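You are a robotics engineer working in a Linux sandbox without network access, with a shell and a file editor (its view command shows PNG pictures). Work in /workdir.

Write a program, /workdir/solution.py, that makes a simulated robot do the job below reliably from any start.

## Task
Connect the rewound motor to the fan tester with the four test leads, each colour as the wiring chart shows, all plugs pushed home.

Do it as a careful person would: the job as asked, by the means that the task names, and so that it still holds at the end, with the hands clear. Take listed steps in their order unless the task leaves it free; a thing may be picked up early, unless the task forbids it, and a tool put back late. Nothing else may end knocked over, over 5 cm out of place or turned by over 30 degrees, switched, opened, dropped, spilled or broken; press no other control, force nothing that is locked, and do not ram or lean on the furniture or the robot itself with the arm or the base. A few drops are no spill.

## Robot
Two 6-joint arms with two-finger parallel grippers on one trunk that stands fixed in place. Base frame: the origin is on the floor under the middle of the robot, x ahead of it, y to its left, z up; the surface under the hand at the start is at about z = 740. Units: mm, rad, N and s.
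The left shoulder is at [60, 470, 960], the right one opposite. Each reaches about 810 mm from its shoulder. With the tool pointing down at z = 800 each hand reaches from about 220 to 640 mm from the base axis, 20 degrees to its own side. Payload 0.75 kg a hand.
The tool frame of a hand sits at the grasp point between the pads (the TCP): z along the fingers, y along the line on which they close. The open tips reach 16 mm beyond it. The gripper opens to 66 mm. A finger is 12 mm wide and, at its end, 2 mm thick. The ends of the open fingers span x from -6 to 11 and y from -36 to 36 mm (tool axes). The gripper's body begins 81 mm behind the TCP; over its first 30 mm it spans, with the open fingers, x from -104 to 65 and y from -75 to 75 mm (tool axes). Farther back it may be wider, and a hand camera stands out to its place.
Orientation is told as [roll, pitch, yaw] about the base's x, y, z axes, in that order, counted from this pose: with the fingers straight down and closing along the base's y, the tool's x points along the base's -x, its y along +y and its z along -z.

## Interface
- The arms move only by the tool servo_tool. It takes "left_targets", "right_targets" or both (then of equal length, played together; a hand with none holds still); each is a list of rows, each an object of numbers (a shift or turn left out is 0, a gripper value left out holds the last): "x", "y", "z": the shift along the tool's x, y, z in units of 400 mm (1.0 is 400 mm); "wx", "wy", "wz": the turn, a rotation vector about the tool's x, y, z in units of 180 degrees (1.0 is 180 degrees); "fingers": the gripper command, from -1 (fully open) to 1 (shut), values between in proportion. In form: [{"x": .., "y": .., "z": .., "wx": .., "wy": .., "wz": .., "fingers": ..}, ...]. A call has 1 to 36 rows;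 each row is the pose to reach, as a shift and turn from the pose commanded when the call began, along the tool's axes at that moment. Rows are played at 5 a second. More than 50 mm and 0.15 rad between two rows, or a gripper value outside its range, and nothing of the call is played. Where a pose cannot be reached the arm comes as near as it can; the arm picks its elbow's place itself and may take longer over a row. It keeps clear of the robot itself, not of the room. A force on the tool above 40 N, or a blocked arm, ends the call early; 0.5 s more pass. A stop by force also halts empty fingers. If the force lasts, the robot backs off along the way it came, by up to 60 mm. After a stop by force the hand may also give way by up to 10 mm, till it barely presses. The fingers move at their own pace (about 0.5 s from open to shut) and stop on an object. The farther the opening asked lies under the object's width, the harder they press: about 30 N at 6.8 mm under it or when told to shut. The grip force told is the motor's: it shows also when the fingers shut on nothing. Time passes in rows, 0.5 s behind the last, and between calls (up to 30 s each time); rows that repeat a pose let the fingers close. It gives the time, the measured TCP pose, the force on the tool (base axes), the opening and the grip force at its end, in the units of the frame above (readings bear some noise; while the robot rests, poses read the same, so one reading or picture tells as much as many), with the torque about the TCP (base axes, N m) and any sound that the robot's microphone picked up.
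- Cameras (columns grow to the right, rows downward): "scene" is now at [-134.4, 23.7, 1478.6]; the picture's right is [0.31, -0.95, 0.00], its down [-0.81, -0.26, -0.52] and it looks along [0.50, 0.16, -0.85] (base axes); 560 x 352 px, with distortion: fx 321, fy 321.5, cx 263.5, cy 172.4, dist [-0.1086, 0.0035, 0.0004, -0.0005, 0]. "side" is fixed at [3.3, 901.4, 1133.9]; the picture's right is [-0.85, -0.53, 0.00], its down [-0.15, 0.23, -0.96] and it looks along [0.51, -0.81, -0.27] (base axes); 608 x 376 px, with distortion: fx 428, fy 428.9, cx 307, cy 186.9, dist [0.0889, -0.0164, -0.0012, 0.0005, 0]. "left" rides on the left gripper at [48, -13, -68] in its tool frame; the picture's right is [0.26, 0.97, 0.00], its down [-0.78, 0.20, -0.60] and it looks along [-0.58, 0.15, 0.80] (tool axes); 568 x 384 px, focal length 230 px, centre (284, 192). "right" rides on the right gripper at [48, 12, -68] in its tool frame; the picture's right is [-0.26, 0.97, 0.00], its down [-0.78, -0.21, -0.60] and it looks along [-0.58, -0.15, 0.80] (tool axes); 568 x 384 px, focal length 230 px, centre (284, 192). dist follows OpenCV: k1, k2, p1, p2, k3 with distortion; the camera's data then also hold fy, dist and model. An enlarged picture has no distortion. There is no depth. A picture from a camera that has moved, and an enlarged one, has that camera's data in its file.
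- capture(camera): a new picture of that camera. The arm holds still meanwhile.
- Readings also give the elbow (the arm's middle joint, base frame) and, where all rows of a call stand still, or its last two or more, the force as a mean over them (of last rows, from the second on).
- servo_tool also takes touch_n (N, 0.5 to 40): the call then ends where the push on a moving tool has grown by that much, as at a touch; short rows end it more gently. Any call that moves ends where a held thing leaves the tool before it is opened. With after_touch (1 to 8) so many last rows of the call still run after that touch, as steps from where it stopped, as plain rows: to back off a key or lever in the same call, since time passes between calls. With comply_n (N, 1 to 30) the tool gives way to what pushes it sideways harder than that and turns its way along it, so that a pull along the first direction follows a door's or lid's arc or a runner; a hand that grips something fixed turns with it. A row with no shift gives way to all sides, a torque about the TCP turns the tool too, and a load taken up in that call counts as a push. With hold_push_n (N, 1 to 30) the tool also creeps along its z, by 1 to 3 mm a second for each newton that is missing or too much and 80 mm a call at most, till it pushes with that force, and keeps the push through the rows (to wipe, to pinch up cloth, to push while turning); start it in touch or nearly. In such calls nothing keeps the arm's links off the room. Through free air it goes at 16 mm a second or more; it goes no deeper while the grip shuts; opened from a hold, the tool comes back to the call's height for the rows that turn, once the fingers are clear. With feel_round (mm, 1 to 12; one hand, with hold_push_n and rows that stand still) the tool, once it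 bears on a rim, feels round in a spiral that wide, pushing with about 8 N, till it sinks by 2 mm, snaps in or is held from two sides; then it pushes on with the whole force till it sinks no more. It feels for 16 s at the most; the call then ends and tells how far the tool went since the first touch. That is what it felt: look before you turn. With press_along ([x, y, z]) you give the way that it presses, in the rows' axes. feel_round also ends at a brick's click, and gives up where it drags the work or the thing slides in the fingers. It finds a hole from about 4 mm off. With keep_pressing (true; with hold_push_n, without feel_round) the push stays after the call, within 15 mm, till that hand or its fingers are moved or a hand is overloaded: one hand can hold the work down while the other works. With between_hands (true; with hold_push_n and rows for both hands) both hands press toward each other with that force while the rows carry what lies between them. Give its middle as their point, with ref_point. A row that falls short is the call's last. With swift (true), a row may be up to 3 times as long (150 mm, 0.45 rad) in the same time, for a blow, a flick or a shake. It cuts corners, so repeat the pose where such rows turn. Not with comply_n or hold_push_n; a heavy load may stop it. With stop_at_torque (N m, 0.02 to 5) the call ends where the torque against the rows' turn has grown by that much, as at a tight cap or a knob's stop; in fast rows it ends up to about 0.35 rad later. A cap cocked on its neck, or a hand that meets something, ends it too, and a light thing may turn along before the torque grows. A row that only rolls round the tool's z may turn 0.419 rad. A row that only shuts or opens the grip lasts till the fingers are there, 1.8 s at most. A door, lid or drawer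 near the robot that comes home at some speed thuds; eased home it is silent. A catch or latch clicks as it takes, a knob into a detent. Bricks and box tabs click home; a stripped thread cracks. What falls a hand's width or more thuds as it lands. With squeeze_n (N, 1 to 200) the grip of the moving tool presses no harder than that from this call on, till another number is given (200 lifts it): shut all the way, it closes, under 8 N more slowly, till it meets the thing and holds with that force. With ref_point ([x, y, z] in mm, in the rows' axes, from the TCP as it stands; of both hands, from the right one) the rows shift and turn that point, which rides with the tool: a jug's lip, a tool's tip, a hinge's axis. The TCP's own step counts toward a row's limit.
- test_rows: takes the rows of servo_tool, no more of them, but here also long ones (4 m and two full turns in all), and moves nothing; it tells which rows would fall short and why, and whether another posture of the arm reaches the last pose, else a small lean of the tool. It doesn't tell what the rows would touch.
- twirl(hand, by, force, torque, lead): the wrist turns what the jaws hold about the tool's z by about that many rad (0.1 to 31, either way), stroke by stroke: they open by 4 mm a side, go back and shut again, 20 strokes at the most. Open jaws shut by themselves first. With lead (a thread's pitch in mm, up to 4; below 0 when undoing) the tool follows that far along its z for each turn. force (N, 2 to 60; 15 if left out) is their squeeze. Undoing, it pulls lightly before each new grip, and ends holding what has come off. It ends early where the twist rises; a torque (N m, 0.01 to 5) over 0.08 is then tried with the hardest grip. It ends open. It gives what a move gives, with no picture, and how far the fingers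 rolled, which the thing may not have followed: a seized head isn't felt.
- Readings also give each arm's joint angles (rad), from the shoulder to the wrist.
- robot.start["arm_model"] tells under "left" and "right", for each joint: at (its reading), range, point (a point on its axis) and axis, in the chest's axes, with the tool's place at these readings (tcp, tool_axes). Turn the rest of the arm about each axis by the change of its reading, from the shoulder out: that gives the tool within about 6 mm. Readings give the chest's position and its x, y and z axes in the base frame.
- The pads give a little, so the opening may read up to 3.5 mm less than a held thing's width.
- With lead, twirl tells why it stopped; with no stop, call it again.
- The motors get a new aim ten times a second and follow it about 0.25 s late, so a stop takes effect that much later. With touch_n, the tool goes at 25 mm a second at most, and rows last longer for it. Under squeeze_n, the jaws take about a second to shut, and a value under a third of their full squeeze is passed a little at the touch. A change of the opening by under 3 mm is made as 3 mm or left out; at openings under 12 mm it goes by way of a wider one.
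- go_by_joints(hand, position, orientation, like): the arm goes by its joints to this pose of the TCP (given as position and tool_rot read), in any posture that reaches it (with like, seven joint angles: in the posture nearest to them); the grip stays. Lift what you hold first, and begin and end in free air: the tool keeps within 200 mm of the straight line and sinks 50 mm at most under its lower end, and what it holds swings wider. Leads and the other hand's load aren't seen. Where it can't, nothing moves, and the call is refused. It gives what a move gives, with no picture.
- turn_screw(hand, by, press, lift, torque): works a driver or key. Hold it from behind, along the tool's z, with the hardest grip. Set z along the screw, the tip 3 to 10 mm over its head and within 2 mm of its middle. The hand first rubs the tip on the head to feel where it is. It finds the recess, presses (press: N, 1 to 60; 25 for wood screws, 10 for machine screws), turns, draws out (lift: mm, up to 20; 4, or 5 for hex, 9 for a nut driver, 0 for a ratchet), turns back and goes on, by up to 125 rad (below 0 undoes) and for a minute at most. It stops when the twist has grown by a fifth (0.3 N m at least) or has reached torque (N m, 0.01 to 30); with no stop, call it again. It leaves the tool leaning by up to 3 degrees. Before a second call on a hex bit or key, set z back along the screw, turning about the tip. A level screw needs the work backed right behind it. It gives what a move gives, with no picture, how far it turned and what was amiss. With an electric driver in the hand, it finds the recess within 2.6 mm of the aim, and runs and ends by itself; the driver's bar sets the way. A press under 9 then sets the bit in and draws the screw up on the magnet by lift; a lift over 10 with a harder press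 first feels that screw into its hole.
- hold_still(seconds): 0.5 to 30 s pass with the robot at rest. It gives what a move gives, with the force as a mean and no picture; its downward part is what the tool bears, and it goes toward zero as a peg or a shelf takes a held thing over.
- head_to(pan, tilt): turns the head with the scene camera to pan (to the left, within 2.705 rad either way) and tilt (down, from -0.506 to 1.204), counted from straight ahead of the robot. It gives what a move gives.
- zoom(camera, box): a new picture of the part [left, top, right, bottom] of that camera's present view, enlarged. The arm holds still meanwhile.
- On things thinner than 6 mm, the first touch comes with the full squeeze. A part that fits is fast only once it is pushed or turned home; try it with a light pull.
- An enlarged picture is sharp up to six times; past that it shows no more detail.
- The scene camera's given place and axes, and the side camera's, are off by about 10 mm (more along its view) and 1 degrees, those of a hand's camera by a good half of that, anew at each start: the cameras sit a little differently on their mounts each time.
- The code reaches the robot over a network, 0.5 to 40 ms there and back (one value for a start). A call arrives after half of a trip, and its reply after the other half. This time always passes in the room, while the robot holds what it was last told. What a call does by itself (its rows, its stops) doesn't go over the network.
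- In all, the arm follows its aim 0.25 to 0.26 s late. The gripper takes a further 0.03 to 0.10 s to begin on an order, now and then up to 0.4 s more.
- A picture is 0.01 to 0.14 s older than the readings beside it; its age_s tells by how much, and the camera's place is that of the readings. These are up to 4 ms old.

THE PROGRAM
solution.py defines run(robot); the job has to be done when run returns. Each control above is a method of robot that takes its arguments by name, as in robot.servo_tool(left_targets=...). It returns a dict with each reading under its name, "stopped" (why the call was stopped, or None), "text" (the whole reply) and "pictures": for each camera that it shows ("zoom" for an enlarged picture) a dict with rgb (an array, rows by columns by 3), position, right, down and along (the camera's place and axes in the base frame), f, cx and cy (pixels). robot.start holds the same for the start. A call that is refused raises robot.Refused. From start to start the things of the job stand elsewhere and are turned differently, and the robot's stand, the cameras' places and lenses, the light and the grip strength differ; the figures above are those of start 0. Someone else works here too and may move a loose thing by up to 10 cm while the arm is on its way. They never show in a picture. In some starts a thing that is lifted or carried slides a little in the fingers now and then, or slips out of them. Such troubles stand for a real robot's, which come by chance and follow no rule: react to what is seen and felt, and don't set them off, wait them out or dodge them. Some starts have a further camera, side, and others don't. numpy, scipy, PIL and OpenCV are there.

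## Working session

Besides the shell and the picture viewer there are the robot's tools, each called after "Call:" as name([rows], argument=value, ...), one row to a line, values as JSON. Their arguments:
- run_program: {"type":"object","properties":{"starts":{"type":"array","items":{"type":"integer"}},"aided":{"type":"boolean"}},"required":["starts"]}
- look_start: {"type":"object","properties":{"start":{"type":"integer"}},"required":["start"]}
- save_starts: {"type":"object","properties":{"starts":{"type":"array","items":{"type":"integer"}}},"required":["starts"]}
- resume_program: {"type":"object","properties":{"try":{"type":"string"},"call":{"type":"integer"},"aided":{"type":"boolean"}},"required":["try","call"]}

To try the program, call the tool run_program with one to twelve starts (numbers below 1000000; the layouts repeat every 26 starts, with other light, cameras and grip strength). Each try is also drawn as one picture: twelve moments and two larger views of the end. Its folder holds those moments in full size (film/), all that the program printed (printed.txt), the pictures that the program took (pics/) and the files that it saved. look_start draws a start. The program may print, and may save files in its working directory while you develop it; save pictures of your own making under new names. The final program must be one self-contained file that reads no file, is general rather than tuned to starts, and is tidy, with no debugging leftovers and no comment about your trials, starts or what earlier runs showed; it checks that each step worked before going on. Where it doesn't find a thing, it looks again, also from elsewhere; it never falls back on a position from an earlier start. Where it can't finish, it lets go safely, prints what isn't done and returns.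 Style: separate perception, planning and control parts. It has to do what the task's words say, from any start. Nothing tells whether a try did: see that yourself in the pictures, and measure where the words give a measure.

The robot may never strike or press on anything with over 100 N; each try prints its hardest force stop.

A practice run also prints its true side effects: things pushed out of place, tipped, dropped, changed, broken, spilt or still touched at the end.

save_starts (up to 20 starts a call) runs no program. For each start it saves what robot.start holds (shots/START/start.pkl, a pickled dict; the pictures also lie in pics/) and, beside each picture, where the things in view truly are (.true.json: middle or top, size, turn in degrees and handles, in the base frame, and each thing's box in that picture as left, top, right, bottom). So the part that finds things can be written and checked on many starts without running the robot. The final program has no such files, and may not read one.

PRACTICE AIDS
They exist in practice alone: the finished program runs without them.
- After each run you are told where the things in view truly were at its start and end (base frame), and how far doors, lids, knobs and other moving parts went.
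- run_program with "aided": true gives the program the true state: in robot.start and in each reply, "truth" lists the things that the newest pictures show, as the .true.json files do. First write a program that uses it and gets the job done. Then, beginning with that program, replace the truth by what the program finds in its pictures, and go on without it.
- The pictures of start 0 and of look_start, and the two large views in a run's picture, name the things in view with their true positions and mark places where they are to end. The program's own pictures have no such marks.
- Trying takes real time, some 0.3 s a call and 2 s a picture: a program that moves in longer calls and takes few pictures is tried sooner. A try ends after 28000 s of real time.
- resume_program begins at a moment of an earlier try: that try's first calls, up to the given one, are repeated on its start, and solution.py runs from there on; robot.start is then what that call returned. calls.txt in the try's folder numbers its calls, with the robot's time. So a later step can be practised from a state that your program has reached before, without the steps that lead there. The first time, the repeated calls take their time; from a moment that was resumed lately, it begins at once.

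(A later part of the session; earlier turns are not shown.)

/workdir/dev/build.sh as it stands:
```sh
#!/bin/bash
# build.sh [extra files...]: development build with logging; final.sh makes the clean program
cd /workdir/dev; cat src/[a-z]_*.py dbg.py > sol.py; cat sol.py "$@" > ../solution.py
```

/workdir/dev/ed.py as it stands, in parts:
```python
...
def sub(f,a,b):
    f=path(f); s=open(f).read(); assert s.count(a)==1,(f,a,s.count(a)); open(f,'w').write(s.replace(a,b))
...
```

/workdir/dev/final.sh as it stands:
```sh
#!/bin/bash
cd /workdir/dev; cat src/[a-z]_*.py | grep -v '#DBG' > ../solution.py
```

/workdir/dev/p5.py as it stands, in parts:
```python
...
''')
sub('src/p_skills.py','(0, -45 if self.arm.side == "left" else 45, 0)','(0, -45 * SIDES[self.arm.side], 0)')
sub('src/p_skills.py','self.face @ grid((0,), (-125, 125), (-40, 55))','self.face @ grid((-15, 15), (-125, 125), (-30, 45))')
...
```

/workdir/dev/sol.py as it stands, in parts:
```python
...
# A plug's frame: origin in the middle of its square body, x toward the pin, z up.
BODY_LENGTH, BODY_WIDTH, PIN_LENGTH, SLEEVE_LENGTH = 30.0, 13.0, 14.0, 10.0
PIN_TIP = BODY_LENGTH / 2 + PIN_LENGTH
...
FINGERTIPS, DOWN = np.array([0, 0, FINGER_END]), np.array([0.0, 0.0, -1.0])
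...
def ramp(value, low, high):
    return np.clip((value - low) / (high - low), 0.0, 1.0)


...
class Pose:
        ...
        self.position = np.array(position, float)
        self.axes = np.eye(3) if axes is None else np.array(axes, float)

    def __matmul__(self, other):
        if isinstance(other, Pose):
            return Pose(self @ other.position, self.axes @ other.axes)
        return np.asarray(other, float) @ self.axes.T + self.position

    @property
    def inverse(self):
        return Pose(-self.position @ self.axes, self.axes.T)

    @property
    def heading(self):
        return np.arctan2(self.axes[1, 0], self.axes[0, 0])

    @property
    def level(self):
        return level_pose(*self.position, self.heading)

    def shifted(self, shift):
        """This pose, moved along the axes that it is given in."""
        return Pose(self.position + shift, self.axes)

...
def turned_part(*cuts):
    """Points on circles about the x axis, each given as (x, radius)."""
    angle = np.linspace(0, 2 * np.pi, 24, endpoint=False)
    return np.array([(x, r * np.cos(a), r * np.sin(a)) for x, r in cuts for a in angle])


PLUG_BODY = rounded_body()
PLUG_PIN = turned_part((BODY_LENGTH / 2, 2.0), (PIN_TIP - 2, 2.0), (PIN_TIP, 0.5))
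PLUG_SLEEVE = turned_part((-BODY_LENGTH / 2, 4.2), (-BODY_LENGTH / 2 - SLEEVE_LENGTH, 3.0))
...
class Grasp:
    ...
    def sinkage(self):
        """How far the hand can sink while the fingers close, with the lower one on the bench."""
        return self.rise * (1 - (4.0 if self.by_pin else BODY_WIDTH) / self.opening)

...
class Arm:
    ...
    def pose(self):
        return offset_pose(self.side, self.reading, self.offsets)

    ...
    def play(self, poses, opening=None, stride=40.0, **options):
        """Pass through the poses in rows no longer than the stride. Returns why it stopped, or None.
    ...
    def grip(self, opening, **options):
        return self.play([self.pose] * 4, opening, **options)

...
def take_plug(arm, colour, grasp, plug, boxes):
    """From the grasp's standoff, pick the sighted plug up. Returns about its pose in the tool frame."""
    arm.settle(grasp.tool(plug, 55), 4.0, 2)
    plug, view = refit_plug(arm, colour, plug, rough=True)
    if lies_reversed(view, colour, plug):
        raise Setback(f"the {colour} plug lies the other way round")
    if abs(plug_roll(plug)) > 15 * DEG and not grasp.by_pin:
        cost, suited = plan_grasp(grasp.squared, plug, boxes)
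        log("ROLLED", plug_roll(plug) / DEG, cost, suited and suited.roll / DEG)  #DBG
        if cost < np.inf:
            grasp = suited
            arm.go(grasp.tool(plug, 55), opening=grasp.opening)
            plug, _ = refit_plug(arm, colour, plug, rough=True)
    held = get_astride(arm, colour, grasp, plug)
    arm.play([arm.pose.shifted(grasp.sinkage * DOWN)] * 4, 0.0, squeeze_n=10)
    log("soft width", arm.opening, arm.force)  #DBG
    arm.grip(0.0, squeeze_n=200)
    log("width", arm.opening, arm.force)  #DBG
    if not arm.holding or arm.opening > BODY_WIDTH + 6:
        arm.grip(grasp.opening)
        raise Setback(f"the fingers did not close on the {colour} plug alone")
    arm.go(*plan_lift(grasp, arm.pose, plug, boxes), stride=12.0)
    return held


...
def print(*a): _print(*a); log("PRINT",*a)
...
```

```bash
cd /workdir; grep -n -B14 -A8 "stopped:" runs/060_start42/log.txt | cut -c1-200 | head -80; cat dev/summ.py
```

```text
331-refit [452.4 273.1 740.7] [99.2 -0.5 -1.6] 1.00 176
332-      d059_plug
333-  edge [-3.3 -2.3 -1.1] [-0.4 -0.3  0.4]
334-  edge [0.2 0.2 0.1] [ 0.   0.4 -0.1]
335-  land 4.50 [2.1 1.2 4.6] -0.10 False
336-  land 3.00 [ 1.2 -1.1  3.8] -0.40 False
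337-  land 1.50 [ 1.7 -1.6  2.7] -1.40 False
338-  land 0.00 [ 0.6 -1.9  1.8] 2.40 False
339-  land -1.50 [ 0.4 -1.8  1.6] 5.50 False
340-  land -3.00 [ 0.6 -1.9  1.6] 13.80 False
341-refit [452.3 273.6 741. ] [99.5 -1.2 -2. ] 1.00 166
342-      d060_plug
343-astride -2.52 -0.32 1.39 [-3.9  1.4 15.6]
344-soft width 19.10 [-8.6  1.  24.3]
345:   stopped: stopped in row 1 (left hand): the force on the tool passed its limit at 40 N (the readings are from after the  call 280
346-width 11.90 [-1.   0.8  1.6]
347-held [0.4 0.  3.6][-0.  -1.7  0.1] abs [2.9 0.  2.2][-0.  -1.7  0.1] 1.00 56
348-cover 0.00
349-track motor 0 0.61 [-0.  0.  0.][ 0.  0. -0.]
350-insertion 1.11 (12.00 5.00)
351-      d062_high
352-lookout 0.97 [ 0.2  0.3 -0.9][ 0.2 -0.1  0.3] 0.91 192
353-words 1.00 0.83 0.00
import sys,re,glob
for d in sorted(sum((glob.glob(f'/workdir/runs/{a}*') for a in sys.argv[1:]),[]),key=lambda d:(d.split('_start')[0],int(d.split('start')[-1]))):
    print('==',d.split('/')[-1]); row=[]; ent=[]; held=''
    for l in open(d+'/log.txt'):
        n=[float(x) for x in re.findall(r'-?\d+\.?\d*',l)]
        if l.startswith('CHOICE'):
            if row: print(' ',*row)
            w=l.split(); row=[w[1][:3]+'/'+w[2][0], (w[4][1]+' t%.0f r%.0f s%.0f'%tuple(n[1:4])+(' TOW%.0f'%n[4] if 'True' in l else '') if 'inf' not in l else 'inf'),'@'+w[-1]]
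        if l.startswith('RESEAT'): print(' ',*row); row=[l.strip()]
        if l.startswith('astride'): row.append('a(%.0f %.0f %.0f)'%tuple(n[:3])); ent=[]
        if l.startswith('insertion'): row.append('i%.0f/%.0f'%(n[-1],n[-2]) if len(n)>2 else 'iNone')
        if l.startswith('held'): held='z%.0f p%.0f'%(n[8],n[10])
        if l.startswith('lookout') and held: row.append(held); held=''
        if l.startswith('  tip'): last=n
        if l.startswith('  edge'): ent.append(1)
        if l.startswith('entered'): row.append('e%d(%.1f %.1f)>(%.1f %.1f %.1f)'%(len(ent),last[1],last[2],*n[:3])); ent=[]
        if l.startswith('PUSH'): row.append(('SNAP' if n[1] else 'NO')+' F%.0f n%.0f d%.0f'%tuple(n[2:5]))
        if l.startswith('soft width'): row.append('sw%.0f'%n[0])
        if l.startswith('width'): row.append('w%.0f'%n[0])
        if l.startswith('ROLLED') or l.startswith('lay aside'): row.append(l.strip())
        if l.startswith('   stopped'): row.append('[STOP '+l.split(':')[2][1:34]+' '+l.split()[-1]+']')
        if l.startswith('   heard') and 'snap' not in l: row.append('['+l.strip()+']')
        if l.startswith('PRINT'): row.append('<<'+l[6:90].strip()+'>>')
    print(' ',*row)
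```

```bash
cd /workdir/dev; cat ed.py; python3 - <<'P'
from ed import *
sub('i_plan','''    @property
    def opening(self):
        skew''','''    @property
    def width(self):
        """How thick the part is that the fingers close on."""
        return PIN_WIDTH if self.by_pin else BODY_WIDTH

    @property
    def opening(self):
        skew''')
sub('i_plan','(1 - (4.0 if self.by_pin else BODY_WIDTH) / self.opening)','(1 - self.width / self.opening)')
sub('a_head','BODY_LENGTH, BODY_WIDTH, PIN_LENGTH, SLEEVE_LENGTH = 30.0, 13.0, 14.0, 10.0','BODY_LENGTH, BODY_WIDTH, PIN_LENGTH, PIN_WIDTH, SLEEVE_LENGTH = 30.0, 13.0, 14.0, 4.0, 10.0')
sub('a_head','PLUG_PIN = turned_part((BODY_LENGTH / 2, 2.0), (PIN_TIP - 2, 2.0), (PIN_TIP, 0.5))','PLUG_PIN = turned_part((BODY_LENGTH / 2, PIN_WIDTH / 2), (PIN_TIP - 2, PIN_WIDTH / 2), (PIN_TIP, 0.5))')
sub('p_skills','''    arm.grip(0.0, squeeze_n=200)
''','''    arm.play([arm.pose.shifted(-3 * ramp(arm.force[2], 15, 25) * DOWN)] * 4, 0.0, squeeze_n=200)
''')
sub('p_skills','if not arm.holding or arm.opening > BODY_WIDTH + 6:','if not (arm.holding and 0.7 * grasp.width - 2 < arm.opening < 1.2 * grasp.width):')
P
cp -r src src_061; ./build.sh; cd ..; python3 -c "import solution"; grep -h "soft width" runs/06*/log.txt runs/057*/log.txt | python3 -c "
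import sys,re,numpy as np
a=np.array([[float(x) for x in re.findall(r'-?\d+\.?\d*',l)] for l in sys.stdin]); print(len(a)); print(np.percentile(a[:,3],[0,10,50,75,90,95,100])); print(a[a[:,3]>15])"
```

```text
def path(f): return f if '.' in f else f'/workdir/dev/src/{f}.py'
def sub(f,a,b):
    f=path(f); s=open(f).read(); assert s.count(a)==1,(f,a,s.count(a)); open(f,'w').write(s.replace(a,b))
def between(f,a,b,new):
    f=path(f); s=open(f).read(); i=s.index(a); j=s.index(b,i) if b else len(s); open(f,'w').write(s[:i]+new+s[j:])
144
[ 0.4    7.42  12.5   15.925 18.94  21.325 24.3  ]
[[ 12.8  -1.6   0.3  15.7]
 [ 15.3  -4.8  -0.7  18.3]
 [ 12.5  -2.8  -0.3  15.1]
 [ 12.5  -8.3   7.   15.1]
 [ 12.5  -5.6  -5.3  16.1]
 [ 14.   -4.5   0.   17.7]
 [ 15.8  -8.3   3.8  21.4]
 [ 16.7  -7.   -1.6  17.1]
 [ 12.7 -10.    4.   19.4]
 [ 16.4 -10.8  -0.3  22.8]
 [ 16.3 -12.4   2.9  24.1]
 [ 12.6  -8.8   0.8  17. ]
 [ 19.6  -1.6  -1.   19.4]
 [ 12.5  -6.7  -7.8  15.7]
 [ 12.8  -8.4   0.3  17.6]
 [ 12.8  -8.4   1.3  21.9]
 [ 16.9  -2.5   0.5  18.8]
 [ 12.5  -8.2   3.4  20. ]
 [ 20.1  -9.1  -1.9  23.1]
 [ 19.1  -8.6   1.   24.3]
 [ 12.5  -2.2   0.1  17.4]
 [ 12.9  -7.7   2.2  16.1]
 [ 12.5  -5.9   1.7  16.9]
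 [ 12.5  -3.7   0.5  19.8]
 [ 12.9  -7.5  -3.8  18.3]
 [ 14.9  -5.2  -0.6  15.9]
 [ 13.3  -2.7  -0.9  16.6]
 [ 12.8  -6.4   0.4  20.9]
 [ 12.8  -3.7  -3.2  19. ]
 [ 12.5  -4.2  -1.5  21.9]
 [ 12.5  -6.9   2.7  15.9]
 [  2.6 -10.1  -5.6  18.3]
 [ 12.5  -1.9   3.2  16.4]
 [ 12.8  -3.6  -0.2  17.5]
 [ 12.5  -4.5   1.5  19.1]
 [ 12.5  -5.6  -4.1  15.4]
 [ 12.6  -2.5  -0.3  16.7]
 [ 12.5  -4.1   0.   16.3]
 [ 12.5 -10.9   6.7  16.4]
 [ 12.5  -7.5   4.   16. ]
 [ 12.4  -4.1  -2.8  16.6]
 [ 12.7 -11.2   4.8  23.1]
 [ 12.6  -8.4   0.9  17.5]
 [ 12.6  -3.8  -1.7  15.8]]
```

```bash
cd /workdir/dev; python3 - <<'P'
from ed import *
sub('p_skills','arm.pose.shifted(-3 * ramp(arm.force[2], 15, 25) * DOWN)','arm.pose.shifted((0, 0, 3 * ramp(arm.force[2], 18, 25)))')
P
./build.sh
```

```text
(no output)
```

Call:
run_program(starts=[32,58,29,28,33,35,38,39])

```text
start 32: the program ran to its end; ended at 991 s after 684 calls; force stops 0; side effects: none; picture: runs/062_start32/film.png
truly, at the start (base frame, mm): yellow test lead middle [379.0, 145.0, 743.0]; yellow test plug middle [427.0, 413.0, 746.0], turned -36.0 degrees; yellow test plug middle [331.0, -123.0, 746.0], turned -43.0 degrees; black test lead middle [505.0, 158.0, 743.0]; black test plug middle [543.0, 415.0, 746.0], turned -107.0 degrees; black test plug middle [454.0, -94.0, 746.0], turned 178.0 degrees; red test lead middle [442.0, 22.0, 743.0]; red test plug middle [449.0, 294.0, 746.0], turned -127.0 degrees; red test plug middle [443.0, -249.0, 746.0], turned -38.0 degrees; blue test lead middle [495.0, 18.0, 743.0]; blue test plug middle [493.0, 274.0, 746.0], turned -133.0 degrees; blue test plug middle [503.0, -240.0, 746.0], turned -21.0 degrees; rewound motor middle [605.0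, 182.0, 805.0], turned -97.0 degrees; fan tester middle [580.0, -60.0, 815.0], turned -93.0 degrees
truly, at the end (base frame, mm): yellow test lead middle [381.0, 53.0, 758.0]; yellow test plug middle [512.0, 124.0, 788.0], turned -96.0 degrees; yellow test plug middle [500.0, -79.0, 788.0], turned -94.0 degrees; black test lead middle [402.0, 151.0, 759.0]; black test plug middle [522.0, 215.0, 788.0], turned -99.0 degrees; black test plug middle [503.0, 13.0, 788.0], turned 94.0 degrees; red test lead middle [416.0, 76.0, 758.0]; red test plug middle [528.0, 261.0, 788.0], turned -95.0 degrees; red test plug middle [498.0, -125.0, 788.0], turned -95.0 degrees; blue test lead middle [383.0, 71.0, 758.0]; blue test plug middle [517.0, 170.0, 788.0], turned -96.0 degrees; blue test plug middle [502.0, -33.0, 788.0], turned -94.0 degrees; knurled thumb screw middle [342.0, -572.0, 757.0], turned -90.0 degrees; knurled thumb screw middle [388.0, -572.0, 757.0], turned -90.0 degrees; cabin fan rotor middle [387.0, -424.0, 754.0], turned -50.0 degrees; cabin fan rear guard middle [570.0, -510.0, 762.0], turned -78.0 degrees
Setback: the black plug is held by too little of it.
All eight plugs are home, as the wiring chart shows.

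start 58: the program ran to its end; ended at 905 s after 598 calls; force stops 1, the hardest at 40 N; side effects: none; picture: runs/062_start58/film.png
truly, at the start (base frame, mm): yellow test lead middle [379.0, 145.0, 743.0]; yellow test plug middle [427.0, 413.0, 746.0], turned -36.0 degrees; yellow test plug middle [331.0, -123.0, 746.0], turned -43.0 degrees; black test lead middle [505.0, 158.0, 743.0]; black test plug middle [543.0, 415.0, 746.0], turned -107.0 degrees; black test plug middle [454.0, -94.0, 746.0], turned 178.0 degrees; red test lead middle [442.0, 22.0, 743.0]; red test plug middle [449.0, 294.0, 746.0], turned -127.0 degrees; red test plug middle [443.0, -249.0, 746.0], turned -38.0 degrees; blue test lead middle [495.0, 18.0, 743.0]; blue test plug middle [493.0, 274.0, 746.0], turned -133.0 degrees; blue test plug middle [503.0, -240.0, 746.0], turned -21.0 degrees; fan tester middle [580.0, -60.0, 815.0], turned -93.0 degrees; rewound motor middle [605.0, 182.0, 805.0], turned -97.0 degrees
truly, at the end (base frame, mm): yellow test lead middle [375.0, 48.0, 759.0]; yellow test plug middle [511.0, 124.0, 788.0], turned -98.0 degrees; yellow test plug middle [501.0, -80.0, 788.0], turned -93.0 degrees; black test lead middle [389.0, 129.0, 759.0]; black test plug middle [522.0, 216.0, 788.0], turned -95.0 degrees; black test plug middle [505.0, 12.0, 788.0], turned 89.0 degrees; red test lead middle [416.0, 76.0, 760.0]; red test plug middle [529.0, 261.0, 788.0], turned -95.0 degrees; red test plug middle [498.0, -126.0, 788.0], turned -94.0 degrees; blue test lead middle [383.0, 73.0, 760.0]; blue test plug middle [516.0, 170.0, 788.0], turned -96.0 degrees; blue test plug middle [502.0, -34.0, 788.0], turned -93.0 degrees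; knurled thumb screw middle [342.0, -572.0, 757.0], turned -90.0 degrees; knurled thumb screw middle [388.0, -572.0, 757.0], turned -90.0 degrees; cabin fan rotor middle [387.0, -424.0, 754.0], turned -50.0 degrees; cabin fan rear guard middle [570.0, -510.0, 762.0], turned -78.0 degrees
Setback: the fingers did not get astride the blue plug.
All eight plugs are home, as the wiring chart shows.

start 29: the program ran to its end; ended at 932 s after 611 calls; force stops 0; side effects: none; picture: runs/062_start29/film.png
truly, at the start (base frame, mm): yellow test lead middle [371.0, 112.0, 743.0]; yellow test plug middle [388.0, 383.0, 746.0], turned -9.0 degrees; yellow test plug middle [345.0, -158.0, 746.0], turned -178.0 degrees; black test lead middle [468.0, 158.0, 743.0]; black test plug middle [427.0, 415.0, 746.0], turned 126.0 degrees; black test plug middle [509.0, -99.0, 746.0], turned -35.0 degrees; red test lead middle [382.0, 8.0, 743.0]; red test plug middle [355.0, 277.0, 746.0], turned -100.0 degrees; red test plug middle [415.0, -260.0, 746.0], turned -32.0 degrees; blue test lead middle [476.0, 91.0, 743.0]; blue test plug middle [503.0, 350.0, 746.0], turned -77.0 degrees; blue test plug middle [456.0, -167.0, 746.0], turned -121.0 degrees; fan tester middle [624.0, -74.0, 815.0], turned -98.0 degrees; cabin fan rotor middle [387.0, -424.0, 754.0], turned -50.0 degrees; rewound motor middle [595.0, 172.0, 805.0], turned -83.0 degrees
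truly, at the end (base frame, mm): yellow test lead middle [416.0, 52.0, 763.0]; yellow test plug middle [517.0, 93.0, 788.0], turned 104.0 degrees; yellow test plug middle [542.0, -86.0, 788.0], turned -99.0 degrees; black test lead middle [460.0, 122.0, 760.0]; black test plug middle [508.0, 185.0, 788.0], turned -83.0 degrees; black test plug middle [556.0, 5.0, 788.0], turned 83.0 degrees; red test lead middle [418.0, 47.0, 760.0]; red test plug middle [501.0, 230.0, 788.0], turned 96.0 degrees; red test plug middle [537.0, -132.0, 788.0], turned -99.0 degrees; blue test lead middle [410.0, 72.0, 758.0]; blue test plug middle [512.0, 139.0, 788.0], turned -82.0 degrees; blue test plug middle [549.0, -41.0, 788.0], turned -98.0 degrees; knurled thumb screw middle [342.0, -572.0, 757.0], turned -90.0 degrees; knurled thumb screw middle [388.0, -572.0, 757.0], turned -90.0 degrees; cabin fan rotor middle [387.0, -424.0, 754.0], turned -50.0 degrees; cabin fan rear guard middle [570.0, -510.0, 762.0], turned -78.0 degrees
All eight plugs are home, as the wiring chart shows.

start 28: the program ran to its end; ended at 772 s after 517 calls; force stops 0; side effects: none; picture: runs/062_start28/film.png
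truly, at the start (base frame, mm): yellow test lead middle [271.0, 111.0, 743.0]; yellow test plug middle [246.0, 382.0, 746.0], turned -20.0 degrees; yellow test plug middle [295.0, -159.0, 746.0], turned -27.0 degrees; black test lead middle [347.0, 186.0, 743.0]; black test plug middle [364.0, 446.0, 746.0], turned 34.0 degrees; black test plug middle [320.0, -71.0, 746.0], turned 18.0 degrees; red test lead middle [344.0, 94.0, 743.0]; red test plug middle [310.0, 361.0, 746.0], turned -29.0 degrees; red test plug middle [356.0, -173.0, 746.0], turned -23.0 degrees; blue test lead middle [450.0, 85.0, 743.0]; blue test plug middle [424.0, 344.0, 746.0], turned -145.0 degrees; blue test plug middle [478.0, -173.0, 746.0], turned -12.0 degrees; fan tester middle [577.0, -27.0, 815.0], turned -88.0 degrees; rewound motor middle [558.0, 225.0, 805.0], turned -91.0 degrees; cabin fan rotor middle [337.0, -374.0, 754.0], turned -50.0 degrees
truly, at the end (base frame, mm): yellow test lead middle [349.0, 53.0, 761.0]; yellow test plug middle [470.0, 159.0, 788.0], turned -90.0 degrees; yellow test plug middle [498.0, -53.0, 788.0], turned -86.0 degrees; black test lead middle [358.0, 148.0, 761.0]; black test plug middle [473.0, 251.0, 788.0], turned -89.0 degrees; black test plug middle [496.0, 39.0, 788.0], turned 93.0 degrees; red test lead middle [397.0, 94.0, 756.0]; red test plug middle [473.0, 297.0, 788.0], turned -85.0 degrees; red test plug middle [501.0, -99.0, 788.0], turned -89.0 degrees; blue test lead middle [365.0, 82.0, 758.0]; blue test plug middle [471.0, 205.0, 788.0], turned -89.0 degrees; blue test plug middle [497.0, -7.0, 788.0], turned -89.0 degrees; knurled thumb screw middle [338.0, -522.0, 757.0], turned -90.0 degrees; knurled thumb screw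 middle [292.0, -522.0, 757.0], turned -90.0 degrees; cabin fan rotor middle [337.0, -374.0, 754.0], turned -50.0 degrees; cabin fan rear guard middle [520.0, -460.0, 762.0], turned -78.0 degrees
All eight plugs are home, as the wiring chart shows.

start 33: the program ran to its end; ended at 836 s after 532 calls; force stops 0; side effects: none; picture: runs/062_start33/film.png
truly, at the start (base frame, mm): yellow test lead middle [254.0, 100.0, 743.0]; yellow test plug middle [294.0, 369.0, 746.0], turned -25.0 degrees; yellow test plug middle [208.0, -168.0, 746.0], turned 62.0 degrees; black test lead middle [261.0, 24.0, 743.0]; black test plug middle [226.0, 281.0, 746.0], turned -81.0 degrees; black test plug middle [289.0, -231.0, 746.0], turned -11.0 degrees; red test lead middle [341.0, 87.0, 744.0]; red test plug middle [377.0, 350.0, 746.0], turned -87.0 degrees; red test plug middle [352.0, -133.0, 749.0], turned -26.0 degrees; blue test lead middle [341.0, -48.0, 743.0]; blue test plug middle [349.0, 210.0, 746.0], turned 161.0 degrees; blue test plug middle [320.0, -303.0, 746.0], turned -11.0 degrees; fan tester middle [503.0, -128.0, 815.0], turned -103.0 degrees; rewound motor middle [507.0, 118.0, 805.0], turned -90.0 degrees; cabin fan rotor middle [287.0, -474.0, 754.0], turned -50.0 degrees
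truly, at the end (base frame, mm): yellow test lead middle [291.0, -3.0, 761.0]; yellow test plug middle [422.0, 49.0, 788.0], turned -88.0 degrees; yellow test plug middle [421.0, -134.0, 789.0], turned -97.0 degrees; black test lead middle [300.0, 49.0, 762.0]; black test plug middle [421.0, 141.0, 788.0], turned -88.0 degrees; black test plug middle [441.0, -44.0, 788.0], turned -103.0 degrees; red test lead middle [308.0, 11.0, 757.0]; red test plug middle [421.0, 187.0, 788.0], turned -87.0 degrees; red test plug middle [411.0, -179.0, 788.0], turned -105.0 degrees; blue test lead middle [314.0, -22.0, 760.0]; blue test plug middle [420.0, 95.0, 788.0], turned -88.0 degrees; blue test plug middle [430.0, -89.0, 788.0], turned -103.0 degrees; knurled thumb screw middle [288.0, -622.0, 757.0], turned -90.0 degrees; knurled thumb screw middle [242.0, -622.0, 757.0], turned -90.0 degrees; cabin fan rotor middle [287.0, -474.0, 754.0], turned -50.0 degrees; cabin fan rear guard middle [470.0, -560.0, 762.0], turned -78.0 degrees
All eight plugs are home, as the wiring chart shows.

start 35: the program ran to its end; ended at 832 s after 564 calls; force stops 0; side effects: none; picture: runs/062_start35/film.png
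truly, at the start (base frame, mm): yellow test lead middle [223.0, 33.0, 743.0]; yellow test plug middle [212.0, 304.0, 746.0], turned -23.0 degrees; yellow test plug middle [233.0, -239.0, 746.0], turned -30.0 degrees; black test lead middle [307.0, -45.0, 744.0]; black test plug middle [296.0, 210.0, 746.0], turned -101.0 degrees; black test plug middle [300.0, -297.0, 746.0], turned -35.0 degrees; red test lead middle [292.0, 16.0, 743.0]; red test plug middle [313.0, 285.0, 746.0], turned -110.0 degrees; red test plug middle [269.0, -248.0, 746.0], turned -71.0 degrees; blue test lead middle [419.0, -77.0, 743.0]; blue test plug middle [366.0, 178.0, 746.0], turned -139.0 degrees; blue test plug middle [476.0, -330.0, 746.0], turned -5.0 degrees; fan tester middle [528.0, -116.0, 815.0], turned -92.0 degrees; rewound motor middle [527.0, 141.0, 805.0], turned -89.0 degrees; wiring chart middle [725.0, -85.0, 928.0], turned -91.0 degrees; cabin fan rotor middle [287.0, -474.0, 754.0], turned -50.0 degrees
truly, at the end (base frame, mm): yellow test lead middle [309.0, -27.0, 761.0]; yellow test plug middle [441.0, 72.0, 789.0], turned -96.0 degrees; yellow test plug middle [449.0, -136.0, 788.0], turned -93.0 degrees; black test lead middle [319.0, 64.0, 760.0]; black test plug middle [442.0, 164.0, 788.0], turned -88.0 degrees; black test plug middle [451.0, -44.0, 788.0], turned -94.0 degrees; red test lead middle [349.0, 15.0, 756.0]; red test plug middle [440.0, 210.0, 788.0], turned -86.0 degrees; red test plug middle [448.0, -182.0, 788.0], turned -94.0 degrees; blue test lead middle [321.0, 15.0, 759.0]; blue test plug middle [441.0, 118.0, 788.0], turned 89.0 degrees; blue test plug middle [450.0, -90.0, 788.0], turned -94.0 degrees; knurled thumb screw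 middle [288.0, -622.0, 757.0], turned -90.0 degrees; cabin fan rotor middle [287.0, -474.0, 754.0], turned -50.0 degrees; knurled thumb screw middle [242.0, -622.0, 757.0], turned -90.0 degrees; cabin fan rear guard middle [470.0, -560.0, 762.0], turned -78.0 degrees
All eight plugs are home, as the wiring chart shows.

start 38: the program ran to its end; ended at 894 s after 586 calls; force stops 0; side effects: none; picture: runs/062_start38/film.png
truly, at the start (base frame, mm): yellow test lead middle [291.0, 76.0, 743.0]; yellow test plug middle [282.0, 348.0, 746.0], turned -23.0 degrees; yellow test plug middle [301.0, -196.0, 746.0], turned -30.0 degrees; black test lead middle [352.0, 2.0, 743.0]; black test plug middle [349.0, 262.0, 746.0], turned -95.0 degrees; black test plug middle [356.0, -258.0, 746.0], turned -27.0 degrees; red test lead middle [388.0, 128.0, 743.0]; red test plug middle [380.0, 401.0, 746.0], turned -119.0 degrees; red test plug middle [399.0, -142.0, 746.0], turned -22.0 degrees; blue test lead middle [449.0, 18.0, 743.0]; blue test plug middle [431.0, 278.0, 746.0], turned -147.0 degrees; blue test plug middle [471.0, -241.0, 746.0], turned -13.0 degrees; fan tester middle [539.0, -79.0, 815.0], turned -88.0 degrees; rewound motor middle [559.0, 168.0, 805.0], turned -74.0 degrees; cabin fan rotor middle [337.0, -424.0, 754.0], turned -50.0 degrees
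truly, at the end (base frame, mm): yellow test lead middle [348.0, 9.0, 762.0]; yellow test plug middle [494.0, 80.0, 788.0], turned -73.0 degrees; yellow test plug middle [461.0, -105.0, 788.0], turned -90.0 degrees; black test lead middle [336.0, 59.0, 761.0]; black test plug middle [471.0, 170.0, 788.0], turned -74.0 degrees; black test plug middle [457.0, -13.0, 788.0], turned -89.0 degrees; red test lead middle [354.0, 23.0, 756.0]; red test plug middle [458.0, 214.0, 788.0], turned -73.0 degrees; red test plug middle [463.0, -151.0, 788.0], turned -89.0 degrees; blue test lead middle [342.0, 30.0, 761.0]; blue test plug middle [482.0, 125.0, 788.0], turned -75.0 degrees; blue test plug middle [458.0, -59.0, 788.0], turned 94.0 degrees; knurled thumb screw middle [292.0, -572.0, 757.0], turned -90.0 degrees; knurled thumb screw middle [338.0, -572.0, 757.0], turned -90.0 degrees; cabin fan rotor middle [337.0, -424.0, 754.0], turned -50.0 degrees; cabin fan rear guard middle [520.0, -510.0, 762.0], turned -78.0 degrees
All eight plugs are home, as the wiring chart shows.

start 39: the program ran to its end; ended at 820 s after 538 calls; force stops 0; side effects: none; picture: runs/062_start39/film.png
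truly, at the start (base frame, mm): yellow test lead middle [346.0, 61.0, 743.0]; yellow test plug middle [338.0, 332.0, 746.0], turned -24.0 degrees; yellow test plug middle [354.0, -211.0, 746.0], turned -31.0 degrees; black test lead middle [415.0, 13.0, 743.0]; black test plug middle [391.0, 268.0, 746.0], turned -51.0 degrees; black test plug middle [405.0, -239.0, 746.0], turned 48.0 degrees; red test lead middle [420.0, 101.0, 743.0]; red test plug middle [439.0, 371.0, 746.0], turned -106.0 degrees; red test plug middle [416.0, -165.0, 751.0], turned 146.0 degrees; blue test lead middle [495.0, 84.0, 743.0]; blue test plug middle [525.0, 343.0, 746.0], turned -158.0 degrees; blue test plug middle [469.0, -174.0, 746.0], turned -24.0 degrees; fan tester middle [586.0, -82.0, 815.0], turned -96.0 degrees
truly, at the end (base frame, mm): yellow test lead middle [378.0, 29.0, 759.0]; yellow test plug middle [518.0, 104.0, 788.0], turned -91.0 degrees; yellow test plug middle [505.0, -97.0, 788.0], turned -97.0 degrees; black test lead middle [405.0, 71.0, 757.0]; black test plug middle [523.0, 196.0, 788.0], turned -91.0 degrees; black test plug middle [514.0, -5.0, 788.0], turned -96.0 degrees; red test lead middle [415.0, 57.0, 758.0]; red test plug middle [527.0, 242.0, 788.0], turned -92.0 degrees; red test plug middle [501.0, -142.0, 788.0], turned -98.0 degrees; blue test lead middle [390.0, 71.0, 758.0]; blue test plug middle [522.0, 150.0, 788.0], turned -92.0 degrees; blue test plug middle [509.0, -51.0, 788.0], turned -97.0 degrees; knurled thumb screw middle [342.0, -572.0, 757.0], turned -90.0 degrees; knurled thumb screw middle [388.0, -572.0, 757.0], turned -90.0 degrees; cabin fan rotor middle [387.0, -424.0, 754.0], turned -50.0 degrees; cabin fan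 rear guard middle [570.0, -510.0, 762.0], turned -78.0 degrees
Setback: the blue plug is not where it was seen.
All eight plugs are home, as the wiring chart shows.
```

```bash
cd /workdir; python3 dev/summ.py 062
```

```text
== 062_start28
  blu/m l t20 r-15 s-15 @56 a(0 -1 1) sw16 w12 i5/12 z-0 p0 e3(0.4 0.4)>(7.5 -0.1 -0.0) SNAP F4 n6 d6
  blu/t r t-30 r5 s0 TOW28 @109 a(-1 -0 1) sw3 w3 lay aside ([ 403.  -220.   746.5] -83.91)
  blu/t r t30 r0 s0 @148 a(-1 -0 0) sw12 w12 i5/12 z-0 p10 e2(-0.6 0.3)>(7.4 -0.1 -0.2) SNAP F5 n9 d6
  bla/t l t25 r0 s0 @203 a(-0 1 1) sw12 w12 i-10/12 z0 p4 e2(0.4 -0.2)>(7.8 -0.2 -0.8) SNAP F3 n6 d6
  red/m l t20 r0 s0 @255 a(-1 -2 1) sw13 w12 i10/12 z1 p0 e1(-0.4 -0.1)>(6.7 -0.0 -0.3) SNAP F3 n8 d6
  red/t r t25 r5 s0 @308 a(-0 -0 1) sw12 w12 i0/12 z0 p6 e1(-0.1 0.3)>(7.5 -0.3 -0.4) SNAP F4 n7 d5
  bla/m l t20 r0 s0 @362 a(-0 -2 0) sw15 w12 i5/12 z1 p0 e2(0.5 -0.2)>(8.2 -0.1 -0.3) SNAP F3 n6 d6
  yel/m l t20 r10 s15 @412 a(0 -1 1) sw13 w12 i0/12 z0 p-0 e2(0.3 0.1)>(7.1 0.2 -0.8) SNAP F3 n6 d5
  yel/t r t25 r0 s0 @461 a(0 -0 0) sw12 w12 i0/12 z1 p5 e3(-0.5 -0.2)>(6.5 -0.2 -0.4) SNAP F5 n9 d6 <<All eight plugs are home, as the wiring chart shows.>>
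== 062_start29
  bla/t r t15 r-35 s165 TOW28 @59 a(-2 2 -1) sw2 w2 lay aside ([425.    0.  746.5] -83.00)
  bla/t l t35 r0 s15 @100 a(-1 1 1) sw13 w12 i-10/12 z1 p15 e2(-0.2 -0.1)>(8.5 0.2 -0.1) SNAP F3 n8 d7
  red/t r t15 r-10 s195 TOW0 @156 a(-1 0 -3) sw12 w12 lay aside ([ 405.  -160.   746.5] -91.97)
  red/t r t25 r5 s15 @194 a(-2 0 1) sw12 w12 i5/12 z-0 p5 e2(-0.8 0.1)>(7.3 0.2 -0.1) SNAP F5 n9 d7
  blu/t r t30 r15 s15 @251 a(-0 2 2) sw12 w12 i15/7 z-0 p10 e2(-0.1 -0.1)>(7.4 0.7 0.2) SNAP F4 n9 d6
  blu/m l t20 r-20 s-15 @306 a(-0 0 1) sw17 w12 i0/12 z1 p1 e5(-0.8 0.3)>(6.6 0.8 -0.4) SNAP F7 n14 d7
  red/m l t20 r0 s0 @370 a(-5 -4 4) a(1 -3 1) sw13 w12 i5/12 z1 p1 e3(-0.5 0.2)>(7.2 0.2 -0.3) SNAP F6 n11 d7
  bla/m l t20 r-5 s0 @437 a(-1 -1 1) sw12 w12 i0/12 z1 p1 e6(0.6 0.2)>(7.6 0.5 -0.9) SNAP F4 n10 d7
  yel/t r t30 r5 s0 @496 a(-0 0 1) sw12 w12 i5/12 z-1 p10 e2(0.0 -0.1)>(6.3 0.0 0.1) SNAP F4 n9 d7
  yel/m l t20 r0 s0 @553 a(-1 -2 3) sw12 w12 i-5/12 z0 p1 e6(0.0 0.7)>(6.0 0.8 -1.0) SNAP F3 n9 d9 <<All eight plugs are home, as the wiring chart shows.>>
== 062_start32
  blu/m l t20 r-20 s-15 @57 a(-0 -2 1) sw16 w12 i0/12 z-0 p0 e4(-0.2 -0.2)>(7.2 -0.0 0.6) SNAP F6 n10 d6
  bla/t l t30 r20 s15 @119 a(2 2 5) a(1 1 5) a(2 3 3) sw15 w12 lay aside ([400.  -40.  746.5] -82.10) <<Setback: the black plug is held by too little of it.>>
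  bla/t l t25 r0 s0 @184 a(1 2 2) sw12 w12 i-15/12 z0 p5 e4(-0.1 0.4)>(6.5 -0.6 -0.6) SNAP F6 n13 d8
  blu/t r t35 r0 s180 TOW0 @247 a(1 1 1) sw12 w12 lay aside ([ 400.  -200.   746.5] -81.67)
  blu/t r t30 r0 s0 @286 a(-0 1 1) sw13 w12 i5/12 z0 p10 e3(0.2 -0.3)>(-0.3 1.7 -2.1) e10(-0.0 -0.2)>(6.8 0.3 -0.1) SNAP F7 n13 d6
  red/t r t25 r15 s15 @367 a(-3 1 1) sw19 w12 i0/12 z-0 p6 e10(-0.3 -0.0)>(6.8 0.1 -0.4) SNAP F5 n11 d6
  red/m l t20 r-5 s-15 @436 a(-0 -1 0) sw13 w12 i0/12 z0 p0 e4(-0.5 0.1)>(4.5 -0.5 -1.4) SNAP F5 n12 d8
  yel/t r t25 r5 s15 @497 a(-1 -0 1) sw13 w12 i0/12 z0 p6 e5(0.5 -0.2)>(7.0 0.0 -0.2) SNAP F7 n13 d6
  yel/m l t20 r0 s0 @562 a(-1 -2 1) sw13 w12 i0/12 z1 p-0 e5(0.0 -0.3)>(8.7 -0.0 -0.4) SNAP F3 n6 d6
  bla/m l t20 r-20 s-15 @622 a(-0 -1 2) sw15 w12 i0/12 z1 p1 e5(0.6 0.3)>(5.5 -0.0 -0.5) SNAP F6 n14 d8 <<All eight plugs are home, as the wiring chart shows.>>
== 062_start33
  blu/m l t20 r-5 s-15 @58 a(-0 -2 0) sw12 w12 i0/12 z3 p1 e1(0.4 -0.5)>(5.5 0.1 -0.1) SNAP F6 n14 d8
  red/t r t25 r10 s0 @118 a(-1 1 0) sw12 w12 i0/12 z2 p14 e2(-0.6 0.1)>(6.9 0.4 0.1) SNAP F5 n9 d5
  red/m l t20 r-10 s0 @173 a(-1 -1 1) sw12 w12 i5/12 z0 p1 e2(0.3 -0.1)>(7.6 -0.1 -0.4) SNAP F3 n6 d6
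  bla/t r t30 r0 s0 @226 a(-3 1 1) sw12 w12 i5/12 z-0 p11 e3(-0.5 0.1)>(5.1 0.6 0.2) SNAP F7 n15 d8
  blu/t r t25 r5 s15 @289 a(-3 1 1) sw12 w12 i0/12 z0 p6 e6(-0.1 0.4)>(7.1 0.5 -0.1) SNAP F6 n11 d5
  yel/m l t20 r0 s0 @352 a(-1 -1 1) sw12 w12 i0/12 z1 p1 e4(-0.3 0.6)>(8.4 0.1 -0.4) SNAP F4 n6 d5
  bla/m l t20 r20 s30 @405 a(-0 -2 0) sw16 w12 i5/12 z-1 p1 e3(-0.1 0.5)>(7.6 0.2 -0.4) SNAP F3 n6 d6
  yel/t r t25 r-20 s-15 @471 a(-1 0 1) sw16 w12 i0/12 z0 p4 e3(-0.5 -0.2)>(7.4 0.4 -0.3) SNAP F7 n13 d6 <<All eight plugs are home, as the wiring chart shows.>>
== 062_start35
  blu/m l t20 r-10 s-15 @57 a(-1 -0 0) sw14 w12 i0/12 z0 p1 e3(-0.1 -0.0)>(6.4 -0.1 0.2) SNAP F7 n13 d6
  blu/t r t-30 r10 s0 TOW28 @117 a(-0 2 2) sw2 w2 lay aside ([ 366.  -260.   746.5] -67.36)
  blu/t r t25 r5 s0 @155 a(-1 1 0) sw13 w12 i0/12 z0 p6 e3(-0.1 -0.2)>(6.4 0.0 -0.1) SNAP F5 n9 d6
  bla/m l t20 r0 s0 @212 a(-2 -2 3) sw13 w12 i0/12 z-1 p1 e3(-0.4 0.2)>(6.8 -0.6 -0.0) SNAP F6 n12 d7
  bla/t r t25 r0 s0 @270 a(0 -0 -0) sw12 w12 i0/12 z0 p5 e2(-0.0 -0.9)>(8.0 0.3 -0.2) SNAP F4 n7 d4
  red/m l t20 r0 s0 @322 a(-2 -1 1) sw13 w12 i5/12 z1 p1 e3(0.2 0.3)>(6.4 -0.2 -0.1) SNAP F7 n14 d7
  red/t r t25 r-5 s0 @384 a(-3 1 1) sw12 w12 i0/12 z0 p4 e2(-0.2 -1.0)>(1.6 -0.3 -1.2) e3(-0.2 -0.3)>(7.3 -0.1 0.0) SNAP F5 n7 d6
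  yel/t r t25 r-20 s-15 @450 a(-0 1 1) sw16 w15 i0/12 z-2 p4 e5(-0.0 0.5)>(7.5 0.5 0.4) SNAP F5 n9 d6
  yel/m l t20 r20 s15 @507 a(-1 -1 1) sw16 w12 i0/12 z-0 p-1 e4(0.3 -0.1)>(7.5 -0.5 0.2) SNAP F5 n10 d6 <<All eight plugs are home, as the wiring chart shows.>>
== 062_start38
  blu/m l t20 r-20 s-15 @58 a(-0 -1 0) sw13 w12 i-15/12 z1 p1 e2(-0.1 -0.2)>(7.0 -0.8 0.0) SNAP F7 n14 d6
  blu/t r t35 r0 s180 TOW0 @119 a(-1 1 1) sw12 w12 lay aside ([ 415.  -260.   746.5] -43.71)
  blu/t r t25 r10 s0 @157 a(-1 1 -1) sw12 w12 i0/12 z1 p7 e2(0.3 -0.3)>(8.0 0.4 -0.0) SNAP F3 n8 d7
  bla/m l t20 r0 s0 @213 a(-0 -1 -0) sw12 w12 i0/12 z1 p1 e3(0.5 -0.2)>(6.4 -0.2 0.0) SNAP F6 n12 d8
  yel/t r t25 r0 s0 @273 a(0 0 0) sw12 w12 i0/12 z1 p5 e6(0.6 0.1)>(7.5 0.3 -0.7) SNAP F3 n7 d6
  bla/t r t30 r0 s0 @331 a(-2 1 1) sw12 w12 i5/12 z-0 p10 e9(0.7 -0.2)>(8.1 0.1 -0.6) SNAP F5 n7 d5
  red/t r t25 r15 s15 @393 a(1 1 1) sw14 w12 i0/12 z0 p5 e2(0.0 -0.4)>(7.3 0.4 -0.3) SNAP F3 n7 d7
  red/m l t20 r-10 s0 @446 a(1 -1 0) sw13 w12 i0/12 z1 p1 e4(-0.1 0.3)>(7.3 -0.5 0.1) SNAP F5 n12 d8
  yel/m l t35 r0 s0 @506 a(-0 -1 1) sw12 w12 i-30/12 z0 p15 e2(0.0 -0.5)>(-1.3 -3.2 -1.7) e6(-0.4 -0.2)>(5.5 -0.9 0.3) SNAP F9 n18 d7 <<All eight plugs are home, as the wiring chart shows.>>
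== 062_start39
  blu/t r t30 r-10 s180 TOW28 @58 <<Setback: the blue plug is not where it was seen.>>
  blu/t r t35 r20 s30 @68 a(-1 2 2) sw17 w12 i10/12 z-2 p15 e5(-0.2 -0.0)>(5.2 0.4 -0.1) SNAP F6 n13 d7
  blu/m l t15 r-20 s-15 @130 a(-1 -1 1) sw16 w12 i0/12 z0 p-5 e3(-0.6 -0.3)>(7.4 0.6 -0.3) SNAP F3 n8 d6
  bla/m l t20 r0 s0 @185 a(-1 -2 1) sw13 w12 i0/12 z0 p0 e1(-0.2 0.3)>(6.2 0.6 -0.3) SNAP F6 n14 d9
  bla/t r t35 r10 s0 @247 a(-1 2 2) sw13 w12 i15/12 z-2 p15 e6(0.3 0.6)>(7.2 0.2 0.4) SNAP F6 n11 d6
  red/t r t25 r10 s0 @309 a(0 0 0) sw13 w12 i0/12 z-1 p5 e1(-0.5 -0.3)>(8.5 0.2 -0.1) SNAP F3 n7 d6
  red/m l t20 r-5 s0 @364 a(0 -1 1) sw13 w12 i0/12 z0 p0 e4(0.1 -0.1)>(5.7 -0.0 -0.5) SNAP F4 n12 d9
  yel/t r t25 r0 s0 @424 a(-1 -1 1) sw13 w12 i0/12 z-0 p5 e2(0.1 0.3)>(5.5 0.4 -0.2) SNAP F6 n13 d9
  yel/m l t20 r0 s0 @484 a(-1 -1 1) sw12 w12 i-5/12 z0 p0 e2(0.1 -0.2)>(7.5 0.6 -0.7) SNAP F4 n8 d7 <<All eight plugs are home, as the wiring chart shows.>>
== 062_start58
  blu/m l t20 r-15 s-15 @57 a(-0 -2 1) sw18 [STOP the force on the tool passed its  79] w12 i0/12 z0 p0 e3(0.4 -0.4)>(7.0 -0.1 -0.3) SNAP F5 n10 d6
  bla/t l t30 r20 s15 @117 a(2 2 4) sw14 w12 i-15/12 z-2 p10 e2(0.7 0.1)>(7.8 -0.6 -0.3) SNAP F3 n6 d5
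  blu/t r t-30 r0 s0 TOW28 @171 a(1 4 7) a(1 1 7) a(1 3 6) <<Setback: the fingers did not get astride the blue plug.>>
  blu/t r t35 r0 s180 TOW0 @214 a(-1 2 1) sw12 w12 lay aside ([ 411.  -220.   746.5] -81.99)
  blu/t r t30 r0 s0 @252 a(-4 2 2) sw12 w12 i5/12 z-1 p10 e3(-0.3 -0.3)>(7.4 0.5 0.3) SNAP F4 n7 d5
  red/t r t25 r15 s15 @306 a(-1 1 1) sw21 w12 i0/12 z-0 p6 e3(-0.3 -0.5)>(6.0 -0.1 -0.2) SNAP F7 n15 d8
  red/m l t20 r-5 s0 @368 a(-1 -1 1) sw13 w12 i0/12 z-0 p1 e2(-0.2 0.7)>(6.3 -0.6 -0.2) SNAP F4 n10 d7
  bla/m l t20 r-10 s-15 @423 a(-2 -2 1) sw15 w12 i0/12 z0 p1 e3(0.1 0.4)>(6.1 0.0 -0.3) SNAP F5 n12 d7
  yel/t r t25 r0 s15 @484 a(1 -1 1) sw12 w12 i0/12 z0 p5 e3(-0.1 -0.0)>(7.5 0.2 -0.6) SNAP F4 n9 d7
  yel/m l t20 r0 s0 @541 a(0 -1 1) sw22 w12 i0/12 z0 p0 e1(0.1 -0.3)>(6.8 -0.4 -1.0) SNAP F5 n12 d7 <<All eight plugs are home, as the wiring chart shows.>>
```

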